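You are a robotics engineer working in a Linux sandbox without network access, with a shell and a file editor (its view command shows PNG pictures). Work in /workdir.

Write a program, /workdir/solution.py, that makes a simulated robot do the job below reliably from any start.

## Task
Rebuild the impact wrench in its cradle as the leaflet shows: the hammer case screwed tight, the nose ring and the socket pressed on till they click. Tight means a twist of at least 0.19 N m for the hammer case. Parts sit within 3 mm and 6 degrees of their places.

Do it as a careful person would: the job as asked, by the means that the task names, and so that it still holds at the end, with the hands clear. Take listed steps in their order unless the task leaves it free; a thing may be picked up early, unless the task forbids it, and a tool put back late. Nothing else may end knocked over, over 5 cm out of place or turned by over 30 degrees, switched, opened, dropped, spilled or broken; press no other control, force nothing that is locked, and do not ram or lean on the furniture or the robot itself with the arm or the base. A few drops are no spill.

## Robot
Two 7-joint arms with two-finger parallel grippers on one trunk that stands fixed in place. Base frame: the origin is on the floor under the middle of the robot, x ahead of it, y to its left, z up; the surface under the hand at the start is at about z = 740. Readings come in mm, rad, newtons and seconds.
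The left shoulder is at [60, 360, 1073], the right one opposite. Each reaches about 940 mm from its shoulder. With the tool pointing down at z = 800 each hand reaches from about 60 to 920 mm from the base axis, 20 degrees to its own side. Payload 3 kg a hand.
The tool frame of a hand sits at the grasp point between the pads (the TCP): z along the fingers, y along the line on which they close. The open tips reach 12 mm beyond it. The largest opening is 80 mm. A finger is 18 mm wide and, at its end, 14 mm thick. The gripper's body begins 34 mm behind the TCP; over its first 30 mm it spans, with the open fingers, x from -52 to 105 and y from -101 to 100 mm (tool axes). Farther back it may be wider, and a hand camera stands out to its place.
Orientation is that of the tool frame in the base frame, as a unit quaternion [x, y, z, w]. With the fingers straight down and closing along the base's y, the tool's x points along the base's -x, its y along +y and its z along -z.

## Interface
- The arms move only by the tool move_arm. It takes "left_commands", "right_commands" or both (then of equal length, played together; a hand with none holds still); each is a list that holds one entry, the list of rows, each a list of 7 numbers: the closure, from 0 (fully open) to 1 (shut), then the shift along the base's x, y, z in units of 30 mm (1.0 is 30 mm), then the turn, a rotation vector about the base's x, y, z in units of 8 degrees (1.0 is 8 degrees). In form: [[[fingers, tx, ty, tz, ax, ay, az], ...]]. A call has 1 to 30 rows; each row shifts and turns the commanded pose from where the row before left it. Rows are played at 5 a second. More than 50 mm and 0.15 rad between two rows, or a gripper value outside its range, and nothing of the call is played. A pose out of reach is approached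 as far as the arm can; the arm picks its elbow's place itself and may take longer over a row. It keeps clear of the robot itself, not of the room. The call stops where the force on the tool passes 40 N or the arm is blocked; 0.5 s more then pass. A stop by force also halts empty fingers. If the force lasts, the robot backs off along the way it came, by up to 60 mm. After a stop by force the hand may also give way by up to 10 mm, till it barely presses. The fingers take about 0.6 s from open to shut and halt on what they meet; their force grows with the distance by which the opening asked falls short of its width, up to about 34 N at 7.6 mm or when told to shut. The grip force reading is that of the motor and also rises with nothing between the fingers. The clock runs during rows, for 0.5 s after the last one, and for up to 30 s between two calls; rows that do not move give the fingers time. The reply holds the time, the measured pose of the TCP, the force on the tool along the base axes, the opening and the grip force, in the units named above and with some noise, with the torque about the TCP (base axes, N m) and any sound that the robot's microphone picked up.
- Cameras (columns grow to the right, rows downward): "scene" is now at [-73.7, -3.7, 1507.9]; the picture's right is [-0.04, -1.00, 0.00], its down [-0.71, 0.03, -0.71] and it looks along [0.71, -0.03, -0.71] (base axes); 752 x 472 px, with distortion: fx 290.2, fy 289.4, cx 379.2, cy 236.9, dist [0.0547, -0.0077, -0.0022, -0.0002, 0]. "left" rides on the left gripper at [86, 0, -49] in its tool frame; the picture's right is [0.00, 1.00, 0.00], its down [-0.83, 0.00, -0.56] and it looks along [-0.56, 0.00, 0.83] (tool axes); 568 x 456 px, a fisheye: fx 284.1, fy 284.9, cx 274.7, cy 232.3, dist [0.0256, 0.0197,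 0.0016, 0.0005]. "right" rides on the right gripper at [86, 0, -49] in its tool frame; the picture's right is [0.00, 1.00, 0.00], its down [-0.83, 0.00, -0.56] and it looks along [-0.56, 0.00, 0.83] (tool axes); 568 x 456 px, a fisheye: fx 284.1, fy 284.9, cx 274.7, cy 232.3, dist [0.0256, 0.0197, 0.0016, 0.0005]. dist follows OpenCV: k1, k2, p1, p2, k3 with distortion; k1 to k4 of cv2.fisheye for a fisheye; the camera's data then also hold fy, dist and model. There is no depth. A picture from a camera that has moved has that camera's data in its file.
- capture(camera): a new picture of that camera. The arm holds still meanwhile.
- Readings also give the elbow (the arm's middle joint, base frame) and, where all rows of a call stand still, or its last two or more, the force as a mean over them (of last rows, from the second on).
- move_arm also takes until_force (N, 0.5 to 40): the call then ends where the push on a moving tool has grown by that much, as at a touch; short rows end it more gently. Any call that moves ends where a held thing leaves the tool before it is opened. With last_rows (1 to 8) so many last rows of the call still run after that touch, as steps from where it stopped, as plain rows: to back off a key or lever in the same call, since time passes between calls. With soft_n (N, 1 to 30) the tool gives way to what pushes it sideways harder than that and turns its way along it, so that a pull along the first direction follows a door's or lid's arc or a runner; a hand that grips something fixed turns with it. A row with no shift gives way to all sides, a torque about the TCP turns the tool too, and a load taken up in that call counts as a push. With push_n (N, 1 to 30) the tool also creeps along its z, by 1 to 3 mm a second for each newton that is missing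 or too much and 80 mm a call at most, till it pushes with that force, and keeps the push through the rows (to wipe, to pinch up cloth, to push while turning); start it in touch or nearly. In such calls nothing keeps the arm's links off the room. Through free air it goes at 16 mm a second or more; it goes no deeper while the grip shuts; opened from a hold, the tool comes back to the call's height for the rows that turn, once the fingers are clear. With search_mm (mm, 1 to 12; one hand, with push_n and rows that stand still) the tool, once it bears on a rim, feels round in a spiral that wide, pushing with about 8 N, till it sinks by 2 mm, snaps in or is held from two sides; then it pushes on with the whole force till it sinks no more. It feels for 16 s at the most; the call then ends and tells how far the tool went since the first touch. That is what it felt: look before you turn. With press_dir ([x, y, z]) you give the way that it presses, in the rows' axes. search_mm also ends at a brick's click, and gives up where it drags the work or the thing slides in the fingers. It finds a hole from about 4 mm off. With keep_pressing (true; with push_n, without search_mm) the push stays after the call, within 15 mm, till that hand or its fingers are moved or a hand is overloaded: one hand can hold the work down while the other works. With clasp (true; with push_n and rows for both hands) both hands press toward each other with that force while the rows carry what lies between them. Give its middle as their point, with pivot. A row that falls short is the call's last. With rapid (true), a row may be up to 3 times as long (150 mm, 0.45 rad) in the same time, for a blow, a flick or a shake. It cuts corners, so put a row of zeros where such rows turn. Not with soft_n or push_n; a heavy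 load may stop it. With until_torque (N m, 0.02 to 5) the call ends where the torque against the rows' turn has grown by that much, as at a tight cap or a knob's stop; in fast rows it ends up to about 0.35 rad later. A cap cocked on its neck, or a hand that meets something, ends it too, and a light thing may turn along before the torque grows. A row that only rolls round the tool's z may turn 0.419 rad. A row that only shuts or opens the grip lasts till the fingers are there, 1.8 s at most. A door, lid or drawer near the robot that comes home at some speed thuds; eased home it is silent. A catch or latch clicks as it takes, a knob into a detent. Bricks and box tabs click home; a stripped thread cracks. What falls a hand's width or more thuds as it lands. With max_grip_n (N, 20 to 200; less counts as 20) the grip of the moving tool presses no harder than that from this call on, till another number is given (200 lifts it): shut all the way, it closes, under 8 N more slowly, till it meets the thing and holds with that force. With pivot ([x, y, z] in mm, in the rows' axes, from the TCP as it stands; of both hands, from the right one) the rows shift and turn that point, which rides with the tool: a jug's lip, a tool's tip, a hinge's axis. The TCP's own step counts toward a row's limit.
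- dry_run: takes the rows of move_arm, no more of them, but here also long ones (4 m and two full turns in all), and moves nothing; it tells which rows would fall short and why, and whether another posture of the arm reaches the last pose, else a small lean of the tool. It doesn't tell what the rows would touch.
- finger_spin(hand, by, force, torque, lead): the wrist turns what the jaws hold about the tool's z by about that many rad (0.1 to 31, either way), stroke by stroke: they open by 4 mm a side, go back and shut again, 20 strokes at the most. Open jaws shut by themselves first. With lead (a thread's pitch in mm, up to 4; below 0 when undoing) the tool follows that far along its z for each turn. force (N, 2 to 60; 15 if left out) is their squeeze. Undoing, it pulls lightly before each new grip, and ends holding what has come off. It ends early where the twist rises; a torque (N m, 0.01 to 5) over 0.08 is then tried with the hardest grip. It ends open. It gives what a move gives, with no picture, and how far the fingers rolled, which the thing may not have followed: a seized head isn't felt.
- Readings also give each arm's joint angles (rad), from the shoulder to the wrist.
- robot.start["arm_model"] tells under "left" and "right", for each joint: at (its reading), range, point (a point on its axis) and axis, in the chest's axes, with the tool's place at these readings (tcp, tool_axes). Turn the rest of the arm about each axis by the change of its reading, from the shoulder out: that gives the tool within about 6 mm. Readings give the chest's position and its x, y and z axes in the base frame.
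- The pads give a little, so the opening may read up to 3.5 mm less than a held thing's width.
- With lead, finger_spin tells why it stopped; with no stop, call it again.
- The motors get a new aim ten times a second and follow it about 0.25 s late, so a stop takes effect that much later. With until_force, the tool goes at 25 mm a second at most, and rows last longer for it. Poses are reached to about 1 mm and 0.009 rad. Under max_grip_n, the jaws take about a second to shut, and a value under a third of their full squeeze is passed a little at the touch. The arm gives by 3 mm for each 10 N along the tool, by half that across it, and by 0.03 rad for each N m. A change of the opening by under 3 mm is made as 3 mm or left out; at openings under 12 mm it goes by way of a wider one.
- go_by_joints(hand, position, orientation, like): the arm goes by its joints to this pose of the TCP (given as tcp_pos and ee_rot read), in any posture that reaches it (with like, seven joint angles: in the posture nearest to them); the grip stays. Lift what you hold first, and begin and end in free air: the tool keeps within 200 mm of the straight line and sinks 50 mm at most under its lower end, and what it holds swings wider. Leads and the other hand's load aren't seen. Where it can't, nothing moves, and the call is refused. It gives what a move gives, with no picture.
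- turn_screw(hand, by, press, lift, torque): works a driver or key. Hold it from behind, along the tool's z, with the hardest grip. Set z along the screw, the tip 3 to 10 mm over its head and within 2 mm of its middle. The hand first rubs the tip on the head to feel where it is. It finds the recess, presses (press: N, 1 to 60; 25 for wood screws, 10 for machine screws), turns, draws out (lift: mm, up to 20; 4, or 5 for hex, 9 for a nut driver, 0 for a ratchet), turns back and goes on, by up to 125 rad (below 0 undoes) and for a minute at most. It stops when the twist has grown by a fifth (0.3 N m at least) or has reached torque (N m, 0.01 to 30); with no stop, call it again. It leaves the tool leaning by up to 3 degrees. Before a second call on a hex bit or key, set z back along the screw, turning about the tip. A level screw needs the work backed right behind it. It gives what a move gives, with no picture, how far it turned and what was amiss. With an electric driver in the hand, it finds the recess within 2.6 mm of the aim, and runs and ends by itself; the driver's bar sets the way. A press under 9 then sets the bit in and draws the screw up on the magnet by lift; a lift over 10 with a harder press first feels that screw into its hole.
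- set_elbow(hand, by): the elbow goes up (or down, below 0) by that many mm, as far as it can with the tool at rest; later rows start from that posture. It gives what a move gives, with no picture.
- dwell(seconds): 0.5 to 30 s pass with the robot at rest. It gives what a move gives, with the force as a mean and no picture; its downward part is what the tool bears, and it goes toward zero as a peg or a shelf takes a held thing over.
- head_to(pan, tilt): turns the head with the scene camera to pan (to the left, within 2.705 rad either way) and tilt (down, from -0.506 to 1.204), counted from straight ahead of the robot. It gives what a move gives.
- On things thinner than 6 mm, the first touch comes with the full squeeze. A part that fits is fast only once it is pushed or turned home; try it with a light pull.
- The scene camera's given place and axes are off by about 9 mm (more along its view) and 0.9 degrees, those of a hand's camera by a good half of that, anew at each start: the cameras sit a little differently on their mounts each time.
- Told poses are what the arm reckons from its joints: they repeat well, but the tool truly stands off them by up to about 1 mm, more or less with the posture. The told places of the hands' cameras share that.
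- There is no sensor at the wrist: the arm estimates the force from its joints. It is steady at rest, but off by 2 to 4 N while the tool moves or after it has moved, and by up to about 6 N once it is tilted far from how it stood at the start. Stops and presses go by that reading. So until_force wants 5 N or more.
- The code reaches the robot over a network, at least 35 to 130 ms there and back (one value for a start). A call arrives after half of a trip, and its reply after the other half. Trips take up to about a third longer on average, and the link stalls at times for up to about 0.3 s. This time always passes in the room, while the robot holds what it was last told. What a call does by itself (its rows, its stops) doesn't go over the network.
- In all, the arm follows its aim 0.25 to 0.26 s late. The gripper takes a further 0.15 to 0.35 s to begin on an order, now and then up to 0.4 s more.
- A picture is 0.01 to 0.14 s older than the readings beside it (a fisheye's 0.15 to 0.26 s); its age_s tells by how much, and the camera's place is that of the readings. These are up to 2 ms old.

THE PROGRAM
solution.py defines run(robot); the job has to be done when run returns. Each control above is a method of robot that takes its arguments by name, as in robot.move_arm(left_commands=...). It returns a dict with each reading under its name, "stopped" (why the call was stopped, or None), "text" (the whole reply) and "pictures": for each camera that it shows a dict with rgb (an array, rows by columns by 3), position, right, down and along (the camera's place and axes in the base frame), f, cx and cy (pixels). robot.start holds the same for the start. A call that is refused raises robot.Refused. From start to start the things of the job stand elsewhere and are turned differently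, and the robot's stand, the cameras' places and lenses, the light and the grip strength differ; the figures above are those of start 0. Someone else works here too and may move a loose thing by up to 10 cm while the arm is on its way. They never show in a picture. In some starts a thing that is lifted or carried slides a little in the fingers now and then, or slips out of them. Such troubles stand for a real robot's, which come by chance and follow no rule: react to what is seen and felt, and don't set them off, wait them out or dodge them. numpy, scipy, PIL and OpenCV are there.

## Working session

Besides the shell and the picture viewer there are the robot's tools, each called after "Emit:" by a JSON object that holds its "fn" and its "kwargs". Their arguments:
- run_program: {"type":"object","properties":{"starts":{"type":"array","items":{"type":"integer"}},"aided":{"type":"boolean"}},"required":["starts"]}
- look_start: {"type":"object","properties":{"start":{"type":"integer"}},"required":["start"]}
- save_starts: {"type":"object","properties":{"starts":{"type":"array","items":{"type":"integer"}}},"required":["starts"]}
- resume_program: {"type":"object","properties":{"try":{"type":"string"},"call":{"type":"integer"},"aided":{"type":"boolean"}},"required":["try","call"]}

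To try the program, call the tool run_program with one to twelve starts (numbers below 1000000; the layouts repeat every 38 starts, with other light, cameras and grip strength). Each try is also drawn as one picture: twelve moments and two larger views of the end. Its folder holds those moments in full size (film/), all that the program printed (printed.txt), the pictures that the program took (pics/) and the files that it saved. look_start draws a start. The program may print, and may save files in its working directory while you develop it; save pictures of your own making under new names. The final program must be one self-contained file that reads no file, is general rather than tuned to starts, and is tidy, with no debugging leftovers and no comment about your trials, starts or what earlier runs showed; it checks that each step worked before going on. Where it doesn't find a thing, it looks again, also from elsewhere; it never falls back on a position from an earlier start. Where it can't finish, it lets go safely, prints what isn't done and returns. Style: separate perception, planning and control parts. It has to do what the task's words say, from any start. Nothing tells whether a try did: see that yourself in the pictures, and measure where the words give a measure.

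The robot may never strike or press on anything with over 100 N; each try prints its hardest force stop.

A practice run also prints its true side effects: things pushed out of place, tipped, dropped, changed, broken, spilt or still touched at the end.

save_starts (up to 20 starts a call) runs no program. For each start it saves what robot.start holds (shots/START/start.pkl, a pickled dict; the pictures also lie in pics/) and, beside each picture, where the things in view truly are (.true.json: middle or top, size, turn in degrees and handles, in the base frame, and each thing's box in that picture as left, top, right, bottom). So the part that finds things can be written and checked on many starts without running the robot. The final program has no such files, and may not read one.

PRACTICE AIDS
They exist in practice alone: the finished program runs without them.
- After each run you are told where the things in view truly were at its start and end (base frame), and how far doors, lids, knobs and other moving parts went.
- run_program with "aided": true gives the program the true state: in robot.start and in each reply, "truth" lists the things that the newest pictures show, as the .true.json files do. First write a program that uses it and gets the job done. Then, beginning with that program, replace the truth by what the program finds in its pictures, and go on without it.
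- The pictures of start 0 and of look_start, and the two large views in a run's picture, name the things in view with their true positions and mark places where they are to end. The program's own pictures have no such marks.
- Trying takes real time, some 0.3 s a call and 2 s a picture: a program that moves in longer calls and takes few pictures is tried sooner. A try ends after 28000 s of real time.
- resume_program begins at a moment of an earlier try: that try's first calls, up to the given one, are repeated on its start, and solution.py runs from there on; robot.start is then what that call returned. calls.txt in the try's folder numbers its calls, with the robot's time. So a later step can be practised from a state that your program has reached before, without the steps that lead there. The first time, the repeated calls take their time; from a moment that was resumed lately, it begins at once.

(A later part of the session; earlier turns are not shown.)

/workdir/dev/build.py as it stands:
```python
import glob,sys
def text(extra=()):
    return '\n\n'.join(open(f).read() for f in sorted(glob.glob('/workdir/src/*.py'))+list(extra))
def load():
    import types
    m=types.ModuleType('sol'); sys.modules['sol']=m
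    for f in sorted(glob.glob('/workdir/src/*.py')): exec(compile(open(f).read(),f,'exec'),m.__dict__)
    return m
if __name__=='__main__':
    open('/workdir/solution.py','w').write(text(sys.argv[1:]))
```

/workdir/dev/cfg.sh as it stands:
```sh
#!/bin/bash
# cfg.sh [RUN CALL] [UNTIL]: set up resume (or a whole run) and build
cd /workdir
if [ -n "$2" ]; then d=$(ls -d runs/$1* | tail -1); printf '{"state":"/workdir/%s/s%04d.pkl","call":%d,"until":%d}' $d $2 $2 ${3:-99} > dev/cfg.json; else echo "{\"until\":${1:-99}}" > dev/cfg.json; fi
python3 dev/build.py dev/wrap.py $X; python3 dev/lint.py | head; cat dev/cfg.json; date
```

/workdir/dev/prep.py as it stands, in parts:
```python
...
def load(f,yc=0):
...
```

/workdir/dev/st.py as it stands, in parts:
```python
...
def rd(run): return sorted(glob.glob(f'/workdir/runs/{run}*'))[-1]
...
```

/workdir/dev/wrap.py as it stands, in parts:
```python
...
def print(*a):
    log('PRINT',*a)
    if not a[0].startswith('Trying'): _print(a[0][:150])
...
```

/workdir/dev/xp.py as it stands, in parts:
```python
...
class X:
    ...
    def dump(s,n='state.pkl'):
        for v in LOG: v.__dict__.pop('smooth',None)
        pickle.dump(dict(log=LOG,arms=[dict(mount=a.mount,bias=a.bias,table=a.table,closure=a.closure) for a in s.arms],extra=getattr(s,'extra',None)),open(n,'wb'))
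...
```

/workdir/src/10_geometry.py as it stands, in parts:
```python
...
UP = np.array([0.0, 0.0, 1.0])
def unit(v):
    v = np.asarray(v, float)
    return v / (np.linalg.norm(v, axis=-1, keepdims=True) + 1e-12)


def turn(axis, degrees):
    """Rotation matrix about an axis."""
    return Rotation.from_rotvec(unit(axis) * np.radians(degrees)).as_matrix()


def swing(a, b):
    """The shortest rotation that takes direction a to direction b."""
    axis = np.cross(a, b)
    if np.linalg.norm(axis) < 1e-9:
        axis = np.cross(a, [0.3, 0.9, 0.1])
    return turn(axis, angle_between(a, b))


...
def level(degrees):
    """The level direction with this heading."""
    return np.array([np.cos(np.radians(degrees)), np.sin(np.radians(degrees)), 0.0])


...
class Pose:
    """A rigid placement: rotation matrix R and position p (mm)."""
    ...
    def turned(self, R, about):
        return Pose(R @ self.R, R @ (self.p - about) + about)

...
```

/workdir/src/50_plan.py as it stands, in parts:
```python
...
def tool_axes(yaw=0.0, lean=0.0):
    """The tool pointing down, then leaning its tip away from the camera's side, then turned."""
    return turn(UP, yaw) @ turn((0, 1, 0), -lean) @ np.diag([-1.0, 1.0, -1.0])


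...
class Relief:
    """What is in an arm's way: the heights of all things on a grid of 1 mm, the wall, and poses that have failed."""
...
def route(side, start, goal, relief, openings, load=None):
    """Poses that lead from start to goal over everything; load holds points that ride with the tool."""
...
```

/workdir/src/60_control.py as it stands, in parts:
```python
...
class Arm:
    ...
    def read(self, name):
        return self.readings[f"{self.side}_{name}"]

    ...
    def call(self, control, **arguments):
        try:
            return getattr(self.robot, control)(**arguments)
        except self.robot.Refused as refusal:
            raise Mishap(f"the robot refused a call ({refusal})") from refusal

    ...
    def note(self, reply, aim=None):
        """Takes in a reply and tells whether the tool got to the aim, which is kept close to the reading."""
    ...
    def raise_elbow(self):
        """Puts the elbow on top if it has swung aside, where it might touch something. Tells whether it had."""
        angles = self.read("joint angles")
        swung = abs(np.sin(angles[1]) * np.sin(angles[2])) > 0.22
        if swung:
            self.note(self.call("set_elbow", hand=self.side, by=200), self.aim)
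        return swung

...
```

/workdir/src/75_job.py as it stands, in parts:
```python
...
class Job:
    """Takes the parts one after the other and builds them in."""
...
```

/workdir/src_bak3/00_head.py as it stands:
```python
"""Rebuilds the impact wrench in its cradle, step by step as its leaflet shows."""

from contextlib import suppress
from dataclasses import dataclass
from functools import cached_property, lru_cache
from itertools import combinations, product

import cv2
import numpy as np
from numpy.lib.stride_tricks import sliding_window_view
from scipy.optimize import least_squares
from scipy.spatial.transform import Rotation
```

```bash
cd /workdir && cat > dev/x_ik.py <<'E'

def run(robot):
    job=Job(robot); rng=np.random.default_rng(1); R=[]; out=open('ik.txt','w')
    arm=job.arms['left']; call=arm.call
    def rec(control,**k):
        q=list(arm.read('joint angles')); t=arm.readings['clock']; rep=call(control,**k)
        if control!='dry_run':
            R.append(dict(control=control,k=k,q0=q,q1=rep['left_joint angles'],p=rep['left_tcp_pos'],r=rep['left_ee_rot'],E=rep['left_elbow'],stopped=rep['stopped'],dt=rep['clock']-t)); arm.readings.update({a:b for a,b in rep.items() if a!='pictures'})
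        return rep
    arm.call=rec
    rel=Relief([],-2000)
    def pose(p,yaw,lean,az): return Pose(swing(-UP,unit(np.tan(np.radians(lean))*level(az)-UP))@tool_axes(yaw),np.array(p,float))
    home=pose((600,330,1020),-40,0,0)
    def go(goal):
        rows=arm.rows(route('left',arm.aim,goal,rel,[80]))
        for i in range(0,len(rows),3): rep=arm.call('move_arm',left_commands=[rows[i:i+3]])
        arm.note(rep,goal)
    for i in range(10):
        go(home); arm.raise_elbow()
        a=pose((rng.uniform(500,760),rng.uniform(200,480),rng.uniform(980,1010)),rng.uniform(-120,60),rng.uniform(28,55),rng.uniform(-60,60) if i<8 else rng.uniform(-180,180))
        b=pose((600,150,1030),rng.uniform(-120,60),60,rng.uniform(-90,10))
        if i<2:
            rep=arm.call('dry_run',left_commands=[arm.rows([a,b],pace=1e9)[::1][:30]]); builtins.print('DRY',{k:v for k,v in rep.items() if k!='pictures'},file=out)
        go(a); go(b)
    go(home); q=list(arm.read('joint angles'))
    for like,g in (([0,.3,0,2,0,.8,0],home),([-.6,.9,1,1.9,-.8,1,0],home),([0,.3,0,2,0,.8,0],pose((650,200,1000),20,40,-70))):
        try:
            rep=arm.call('go_by_joints',hand='left',position=list(g.p),orientation=list(Rotation.from_matrix(g.R).as_quat()),like=like); builtins.print('GBJ',like,R[-1],rep['text'][-300:],file=out)
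        except Mishap as e: builtins.print('GBJ',e,file=out)
    pickle.dump(dict(R=R,model=robot.start['arm_model']),open('ik.pkl','wb')); out.close()
E
X=dev/x_ik.py dev/cfg.sh | tail -1
```

```text
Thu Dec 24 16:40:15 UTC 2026
```

Emit:
{"fn": "run_program", "kwargs": {"starts": [0]}}

```text
start 0: the program ran to its end; ended at 211 s after 176 calls; force stops 0; side effects: none; picture: runs/028_start0/film.png
truly, at the start (base frame, mm): copper wound stator middle [821.0, 354.0, 762.0], turned -67.0 degrees; magnet rotor middle [582.0, 220.0, 781.0], turned -165.0 degrees; bearing plate middle [687.0, 143.0, 753.0], turned -18.0 degrees; planet carrier middle [576.0, 370.0, 754.0], turned -94.0 degrees; brass planet gear middle [763.0, 331.0, 758.0], turned -86.0 degrees; brass planet gear middle [776.0, 292.0, 758.0], turned -86.0 degrees; brass planet gear middle [769.0, 253.0, 758.0], turned -86.0 degrees; ring gear middle [559.0, 154.0, 752.0], turned 128.0 degrees; cam shaft middle [667.0, 378.0, 769.0], turned -175.0 degrees; brass spring seat middle [638.0, -206.0, 761.0], turned -85.0 degrees; blue spring middle [557.0, -233.0, 751.0], turned -10.0 degrees; impact hammer middle [616.0, -345.0, 764.0], turned -82.0 degrees; winged anvil middle [722.0, -148.0, 768.0], turned -171.0 degrees; white thrust washer middle [710.0, -263.0, 758.0], turned -85.0 degrees; hammer case middle [812.0, -188.0, 778.0], turned 1.0 degrees; rubber nose ring middle [791.0, -305.0, 754.0], turned -85.0 degrees
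truly, at the end (base frame, mm): copper wound stator middle [821.0, 354.0, 762.0], turned -67.0 degrees; magnet rotor middle [582.0, 220.0, 781.0], turned -165.0 degrees; bearing plate middle [687.0, 143.0, 753.0], turned -18.0 degrees; planet carrier middle [576.0, 370.0, 754.0], turned -94.0 degrees; brass planet gear middle [763.0, 331.0, 758.0], turned -86.0 degrees; brass planet gear middle [776.0, 292.0, 758.0], turned -86.0 degrees; brass planet gear middle [769.0, 253.0, 758.0], turned -86.0 degrees; ring gear middle [559.0, 154.0, 752.0], turned 128.0 degrees; cam shaft middle [667.0, 378.0, 769.0], turned -175.0 degrees; brass spring seat middle [638.0, -206.0, 761.0], turned -85.0 degrees; blue spring middle [557.0, -233.0, 751.0], turned -10.0 degrees; impact hammer middle [616.0, -345.0, 764.0], turned -82.0 degrees; winged anvil middle [722.0, -148.0, 768.0], turned -171.0 degrees; white thrust washer middle [710.0, -263.0, 758.0], turned -85.0 degrees; hammer case middle [812.0, -188.0, 778.0], turned 1.0 degrees; rubber nose ring middle [791.0, -305.0, 754.0], turned -85.0 degrees
```

```bash
cd /workdir/dev && cut -c1-900 ../runs/028_start0/ik.txt | sed 's/np.float64//g'; cat > t46.py <<'E'
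from st import *
D=pickle.load(open(rd('028')+'/ik.pkl','rb')); M=D['model']['left']; R=D['R']
at,PT,AX=(np.array(M[k],float) for k in('at','point','axis')); PT=PT+(0,0,1073); tcp=np.array(M['tcp'])+(0,0,1073); TA=np.array(M['tool_axes']).T; RNG=np.array(M['range'])
def fk(q):
    T=Pose(); P=[];A=[]
    for i in range(7):
        P.append(T(PT[i])); A.append(T.R@AX[i]); T=T@Pose().turned(turn(AX[i],np.degrees(q[i]-at[i])),PT[i])
    return T@Pose(TA,tcp),np.array(P),np.array(A)
def jac(q):
    T,P,A=fk(q); return T,np.r_[np.cross(A,T.p-P).T/1000,A.T]
if __name__=='__main__':
  for i,r in enumerate(R[:75]):
    q0,q1=np.array(r['q0']),np.array(r['q1'])
    if r['control']!='move_arm': print(i,r['control'],q1); continue
    T0,T1=fk(q0)[0],fk(q1)[0]; q=q0.copy(); n=30
    for k in range(1,n+1):
        G=Pose(Rotation.from_rotvec(Rotation.from_matrix(T1.R@T0.R.T).as_rotvec()*k/n).as_matrix()@T0.R,T0.p+(T1.p-T0.p)*k/n)
        for _ in range(2):
            T,J=jac(q); q+=np.linalg.pinv(J)@np.r_[(G.p-T.p)/1000,Rotation.from_matrix(G.R@T.R.T).as_rotvec()]
    N=np.linalg.svd(jac(q1)[1])[2][-1]; N*=np.sign(N[2])
    if i%2: print(i,q1,f'dt {r["dt"]:.1f} moved {np.linalg.norm(q1-q0):.2f} null {N@(q1-q):.3f}',N,r['stopped'] or '')
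E
python3 t46.py
```

```text
DRY {'stopped': None, 'text': 'every row is in reach', 'every row is in reach': ''}
DRY {'stopped': None, 'text': 'every row is in reach', 'every row is in reach': ''}
GBJ [0, 0.3, 0, 2, 0, 0.8, 0] {'control': 'go_by_joints', 'k': {'hand': 'left', 'position': [(600.0), (330.0), (1020.0)], 'orientation': [(0.3420201433251696), (0.9396926207855579), (9.996436488449612e-07), (-2.7312355316476544e-08)], 'like': [0, 0.3, 0, 2, 0, 0.8, 0]}, 'q0': [1.892, -1.398, -1.307, 2.058, -1.297, 1.717, 0.152], 'q1': [-0.152, 0.037, 0.208, 2.162, -0.007, 0.946, -0.637], 'p': [599.5, 330.0, 1020.0], 'r': [0.341, 0.94, -0.001, -0.002], 'E': [154.1, 357.2, 1386.2], 'stopped': None, 'dt': 4.899999999999977}  -0.05]
right_gripper_width: 79.9
right_grip_force: 0.1
right_joint angles: [0.113, 0.112, 0.087, 1.902, -0.01, 1.129, 0.204]
right_elbow: [175.0, -340.0, 1378.0]
chest position: [-0.1, 0.1, 1073.0]
chest axes: [[1.0, 0.0, 0.0], [0.0, 1.0, 0.0001], [0.0, -0.0001, 1.0]]
head pan, tilt: [-0.04, 0.785]
GBJ [-0.6, 0.9, 1, 1.9, -0.8, 1, 0] {'control': 'go_by_joints', 'k': {'hand': 'left', 'position': [(600.0), (330.0), (1020.0)], 'orientation': [(0.3420201433251696), (0.9396926207855579), (9.996436488449612e-07), (-2.7312355316476544e-08)], 'like': [-0.6, 0.9, 1, 1.9, -0.8, 1, 0]}, 'q0': [-0.152, 0.037, 0.208, 2.162, -0.007, 0.946, -0.637], 'q1': [-1.368, 0.37, 1.501, 2.142, -0.436, 1.021, -0.333], 'p': [600.0, 329.7, 1020.4], 'r': [0.343, 0.939, -0.001, -0.001], 'E': [165.0, 461.1, 1366.1], 'stopped': None, 'dt': 2.8000000000000114}  -0.08]
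right_gripper_width: 79.9
right_grip_force: 0.1
right_joint angles: [0.113, 0.112, 0.087, 1.902, -0.01, 1.129, 0.204]
right_elbow: [175.0, -340.0, 1378.0]
chest position: [-0.2, 0.2, 1073.0]
chest axes: [[1.0, 0.0001, 0.0], [-0.0001, 1.0, 0.0], [0.0, 0.0, 1.0]]
head pan, tilt: [-0.04, 0.785]
GBJ [0, 0.3, 0, 2, 0, 0.8, 0] {'control': 'go_by_joints', 'k': {'hand': 'left', 'position': [(650.0), (200.0), (1000.0)], 'orientation': [(-0.16317591116633473), (0.9254165783981333), (-0.3368240888340552), (0.05939117461404939)], 'like': [0, 0.3, 0, 2, 0, 0.8, 0]}, 'q0': [-1.368, 0.37, 1.501, 2.142, -0.436, 1.021, -0.333], 'q1': [-0.555, 0.234, 0.757, 2.152, 0.827, 0.618, -0.133], 'p': [650.3, 199.7, 1000.6], 'r': [-0.164, 0.925, -0.338, 0.057], 'E': [202.3, 380.8, 1366.3], 'stopped': None, 'dt': 2.5}  -0.14]
right_gripper_width: 79.9
right_grip_force: 0.0
right_joint angles: [0.113, 0.112, 0.087, 1.902, -0.01, 1.129, 0.204]
right_elbow: [175.0, -340.0, 1378.0]
chest position: [-0.0, 0.2, 1073.0]
chest axes: [[1.0, 0.0, -0.0001], [0.0, 1.0, 0.0], [0.0001, 0.0, 1.0]]
head pan, tilt: [-0.04, 0.785]
1 [ 0.09  0.03 -0.01  2.15  0.    0.97 -0.51] dt 1.1 moved 0.43 null 0.002 [-0.7  -0.    0.71 -0.   -0.02 -0.    0.02] 
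3 [ 0.05  0.02 -0.04  2.23  0.02  0.8  -0.45] dt 1.2 moved 0.26 null 0.001 [-0.71 -0.    0.71 -0.   -0.02 -0.    0.01] 
5 [ 0.    0.01 -0.09  2.39  0.27  0.37 -0.05] dt 1.2 moved 0.33 null 0.002 [-0.71 -0.    0.71  0.   -0.02 -0.    0.01] 
7 [-0.07  0.1  -0.04  2.35  1.12  0.18 -0.29] dt 1.2 moved 0.46 null 0.001 [-0.7  -0.01  0.7   0.02 -0.11 -0.06  0.07] 
9 [ 0.    0.01  0.06  2.39  1.45  0.28 -0.53] dt 1.1 moved 0.29 null 0.001 [-0.71  0.    0.71  0.   -0.   -0.    0.  ] 
11 [ 0.1  -0.03  0.15  2.38  1.79  0.41 -0.78] dt 1.2 moved 0.25 null -0.001 [-0.71 -0.    0.7   0.    0.    0.02  0.01] 
13 [ 0.14 -0.01  0.2   2.35  1.93  0.47 -0.88] dt 0.7 moved 0.00 null 0.001 [-0.71 -0.    0.71  0.    0.    0.01  0.  ] 
15 [ 0.11 -0.04  0.17  2.38  1.31  0.41 -0.69] dt 1.2 moved 0.38 null -0.000 [-0.71 -0.    0.7  -0.    0.03  0.03 -0.01] 
17 [ 0.03 -0.06  0.14  2.38  0.61  0.53 -0.47] dt 1.2 moved 0.36 null -0.002 [-0.71 -0.    0.7  -0.01  0.07  0.02 -0.05] 
19 [-0.02 -0.01  0.11  2.25  0.17  0.78 -0.5 ] dt 1.1 moved 0.24 null -0.000 [-0.71 -0.    0.71 -0.    0.01  0.   -0.01] 
21 [-0.04  0.03  0.09  2.17 -0.    0.94 -0.64] dt 0.8 moved 0.01 null -0.003 [-0.7   0.    0.71 -0.   -0.03  0.    0.02] 
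23 [ 0.09  0.07  0.15  2.24 -0.65  0.61  0.26] dt 1.4 moved 0.80 null 0.000 [-0.7   0.01  0.71 -0.01 -0.07  0.03  0.05] 
25 [ 0.14  0.08  0.15  2.27 -0.99  0.42  0.58] dt 1.2 moved 0.27 null 0.001 [-0.7   0.01  0.71 -0.01 -0.08  0.04  0.05] 
27 [ 0.38  0.14 -0.3   2.38 -1.1  -0.41  0.39] dt 1.2 moved 0.68 null -1.211 [-0.67 -0.04  0.7   0.05  0.14  0.08 -0.19] 
29 [-0.67  0.3   0.78  2.44 -0.94 -0.57 -0.08] dt 0.8 moved 0.00 null -0.003 [-0.6   0.15  0.66  0.07  0.21  0.16 -0.34] 
31 [-0.57  0.35  0.73  1.85 -2.86 -0.57  2.05] dt 1.3 moved 1.75 null 0.616 [-0.41  0.13  0.59 -0.04 -0.51  0.04  0.45] 
33 [-0.55  0.34  0.7   1.85 -2.87 -0.57  2.08] dt 0.7 moved 0.05 null -0.003 [-0.42  0.13  0.6  -0.03 -0.5   0.04  0.44] 
35 [-0.91  0.22  0.89  2.14 -2.46 -0.4   1.42] dt 1.2 moved 0.95 null -0.361 [-0.38  0.13  0.51 -0.09 -0.54  0.07  0.52] 
37 [-1.72  0.57  1.56  2.47 -2.43 -0.02  0.8 ] dt 0.8 moved 0.01 null -0.001 [ 0.06 -0.17  0.05 -0.13 -0.58 -0.12  0.77] 
39 [-1.51  0.5   1.77  2.5  -2.15  0.55  1.16] dt 1.2 moved 0.48 null -0.002 [-0.22 -0.66  0.15 -0.1  -0.04 -0.51  0.47] 
41 [-1.17  0.35  1.65  2.38 -1.97  0.79  1.39] dt 0.7 moved 0.01 null 0.000 [ 0.13  0.72  0.02  0.07 -0.2   0.59 -0.28] 
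43 [-1.42  0.61  1.72  2.36 -1.32  0.78  0.52] dt 1.4 moved 0.76 null -0.016 [ 0.19  0.64  0.   -0.04 -0.46  0.56  0.16] 
45 [-1.37  0.79  1.63  2.11 -0.85  1.24 -0.06] dt 1.1 moved 0.32 null -0.011 [ 0.07  0.63  0.17 -0.07 -0.53  0.42  0.32] 
46 set_elbow [-1.26  0.15  1.34  2.16 -0.17  0.96 -0.52]
47 [-1.03  0.29  1.14  2.07 -0.52  0.93 -0.46] dt 1.1 moved 0.49 null -0.012 [-0.5   0.33  0.59 -0.04 -0.43  0.16  0.28] 
49 [-0.7   0.55  0.84  1.79 -1.15  0.98 -0.52] dt 1.2 moved 0.32 null 0.022 [-0.48  0.29  0.65 -0.03 -0.39  0.3   0.13] 
51 [-0.98  0.45  1.11  2.03 -0.74  0.67 -0.41] dt 1.1 moved 0.46 null 0.015 [-0.39  0.37  0.49 -0.06 -0.55  0.25  0.32] 
53 [-1.26  0.73  1.45  2.23 -0.36  0.46 -0.41] dt 1.2 moved 0.32 null -0.009 [-0.05  0.38  0.07 -0.05 -0.75  0.13  0.52] 
55 [-1.25  1.06  1.53  2.36 -0.15  0.34 -0.32] dt 1.2 moved 0.16 null 0.001 [ 0.01 -0.31  0.04  0.02  0.77 -0.04 -0.56] 
57 [-1.4   0.71  1.59  2.28 -0.28  0.68 -0.25] dt 1.2 moved 0.33 null -0.005 [ 0.03  0.47  0.02 -0.04 -0.72  0.12  0.5 ] 
59 [-1.38  0.4   1.52  2.14 -0.47  1.03 -0.3 ] dt 1.3 moved 0.24 null -0.009 [-0.05  0.57  0.2  -0.05 -0.62  0.23  0.43] 
61 set_elbow [-1.33  0.22  1.43  2.15 -0.26  0.97 -0.45]
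63 [-1.27  0.12  1.27  2.25 -0.21  0.66  0.07] dt 1.2 moved 0.40 null -0.018 [-0.59  0.24  0.61 -0.02 -0.39  0.05  0.27] 
65 [-1.06  0.17  0.95  2.31 -0.35  0.28  0.84] dt 1.2 moved 0.51 null -0.016 [-0.58  0.15  0.56 -0.03 -0.46  0.06  0.34] 
67 [-1.3   0.24  1.25  2.34 -0.19  0.27  0.61] dt 1.1 moved 0.65 null 0.030 [-0.31  0.24  0.26 -0.03 -0.71  0.05  0.52] 
69 [-1.39  0.81  1.53  2.33 -0.25  0.43  0.01] dt 1.1 moved 0.43 null 0.006 [ 0.01 -0.36  0.01  0.03  0.76 -0.08 -0.54] 
71 [-1.24  1.17  1.53  2.31 -0.31  0.47 -0.35] dt 1.0 moved 0.13 null -0.001 [-0.01  0.38  0.01 -0.04 -0.75  0.11  0.53] 
73 [-1.37  0.83  1.58  2.23 -0.4   0.78 -0.25] dt 1.3 moved 0.30 null 0.018 [ 0.02  0.51  0.06 -0.05 -0.69  0.18  0.47] 
```

```bash
cd /workdir && cp -r src src_bak4 && sed -n 1,60p src/10_geometry.py | grep -n "def \|class " ; cat src/00_head.py; grep -n "shoulder\|wrist_turn\|in_reach\|admits\|SIDES" src/4*.py src/70*.py | head -30
```

```text
8:def unit(v):
13:def turn(axis, degrees):
18:def swing(a, b):
26:def angle_between(a, b):
30:def heading(v):
34:def level(degrees):
39:def wrap(degrees, period=360.0):
43:class Pose:
46:    def __init__(self, R=None, p=(0, 0, 0)):
50:    def __matmul__(self, other):
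53:    def __call__(self, points):
56:    def inv(self):
59:    def local(self, points):
"""Rebuilds the impact wrench in its cradle, step by step as its leaflet shows."""

from collections import Counter
from contextlib import suppress
from dataclasses import dataclass
from functools import cached_property, lru_cache
from itertools import combinations, product

import cv2
import numpy as np
from numpy.lib.stride_tricks import sliding_window_view
from scipy.optimize import least_squares
from scipy.spatial.transform import Rotation
src/49_bench.py:34:        return (x - 190, x + 330, *sorted([y - 20 * SIDES[side], y + 620 * SIDES[side]]))
src/70_survey.py:10:ASIDES = [(0, 0, 0), (-30, 25, 0), (20, -20, -15)]
src/70_survey.py:15:    return camera_at((bore[0] + x, bore[1] + y * SIDES[side], TABLE + 230), yaw * SIDES[side], lean)
src/70_survey.py:23:            move_together(arms, [camera_at((x, y * SIDES[arm.side], TABLE + 330)) for arm in arms], still=5)
src/70_survey.py:44:    x, y = int(red[0]), sorted(int(red[1]) + SIDES[arm.side] * dy for dy in (-50, 550))
src/70_survey.py:68:        span = sorted(y + SIDES[arm.side] * np.array([20, 560]))
src/70_survey.py:81:    for aside in ASIDES:
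```

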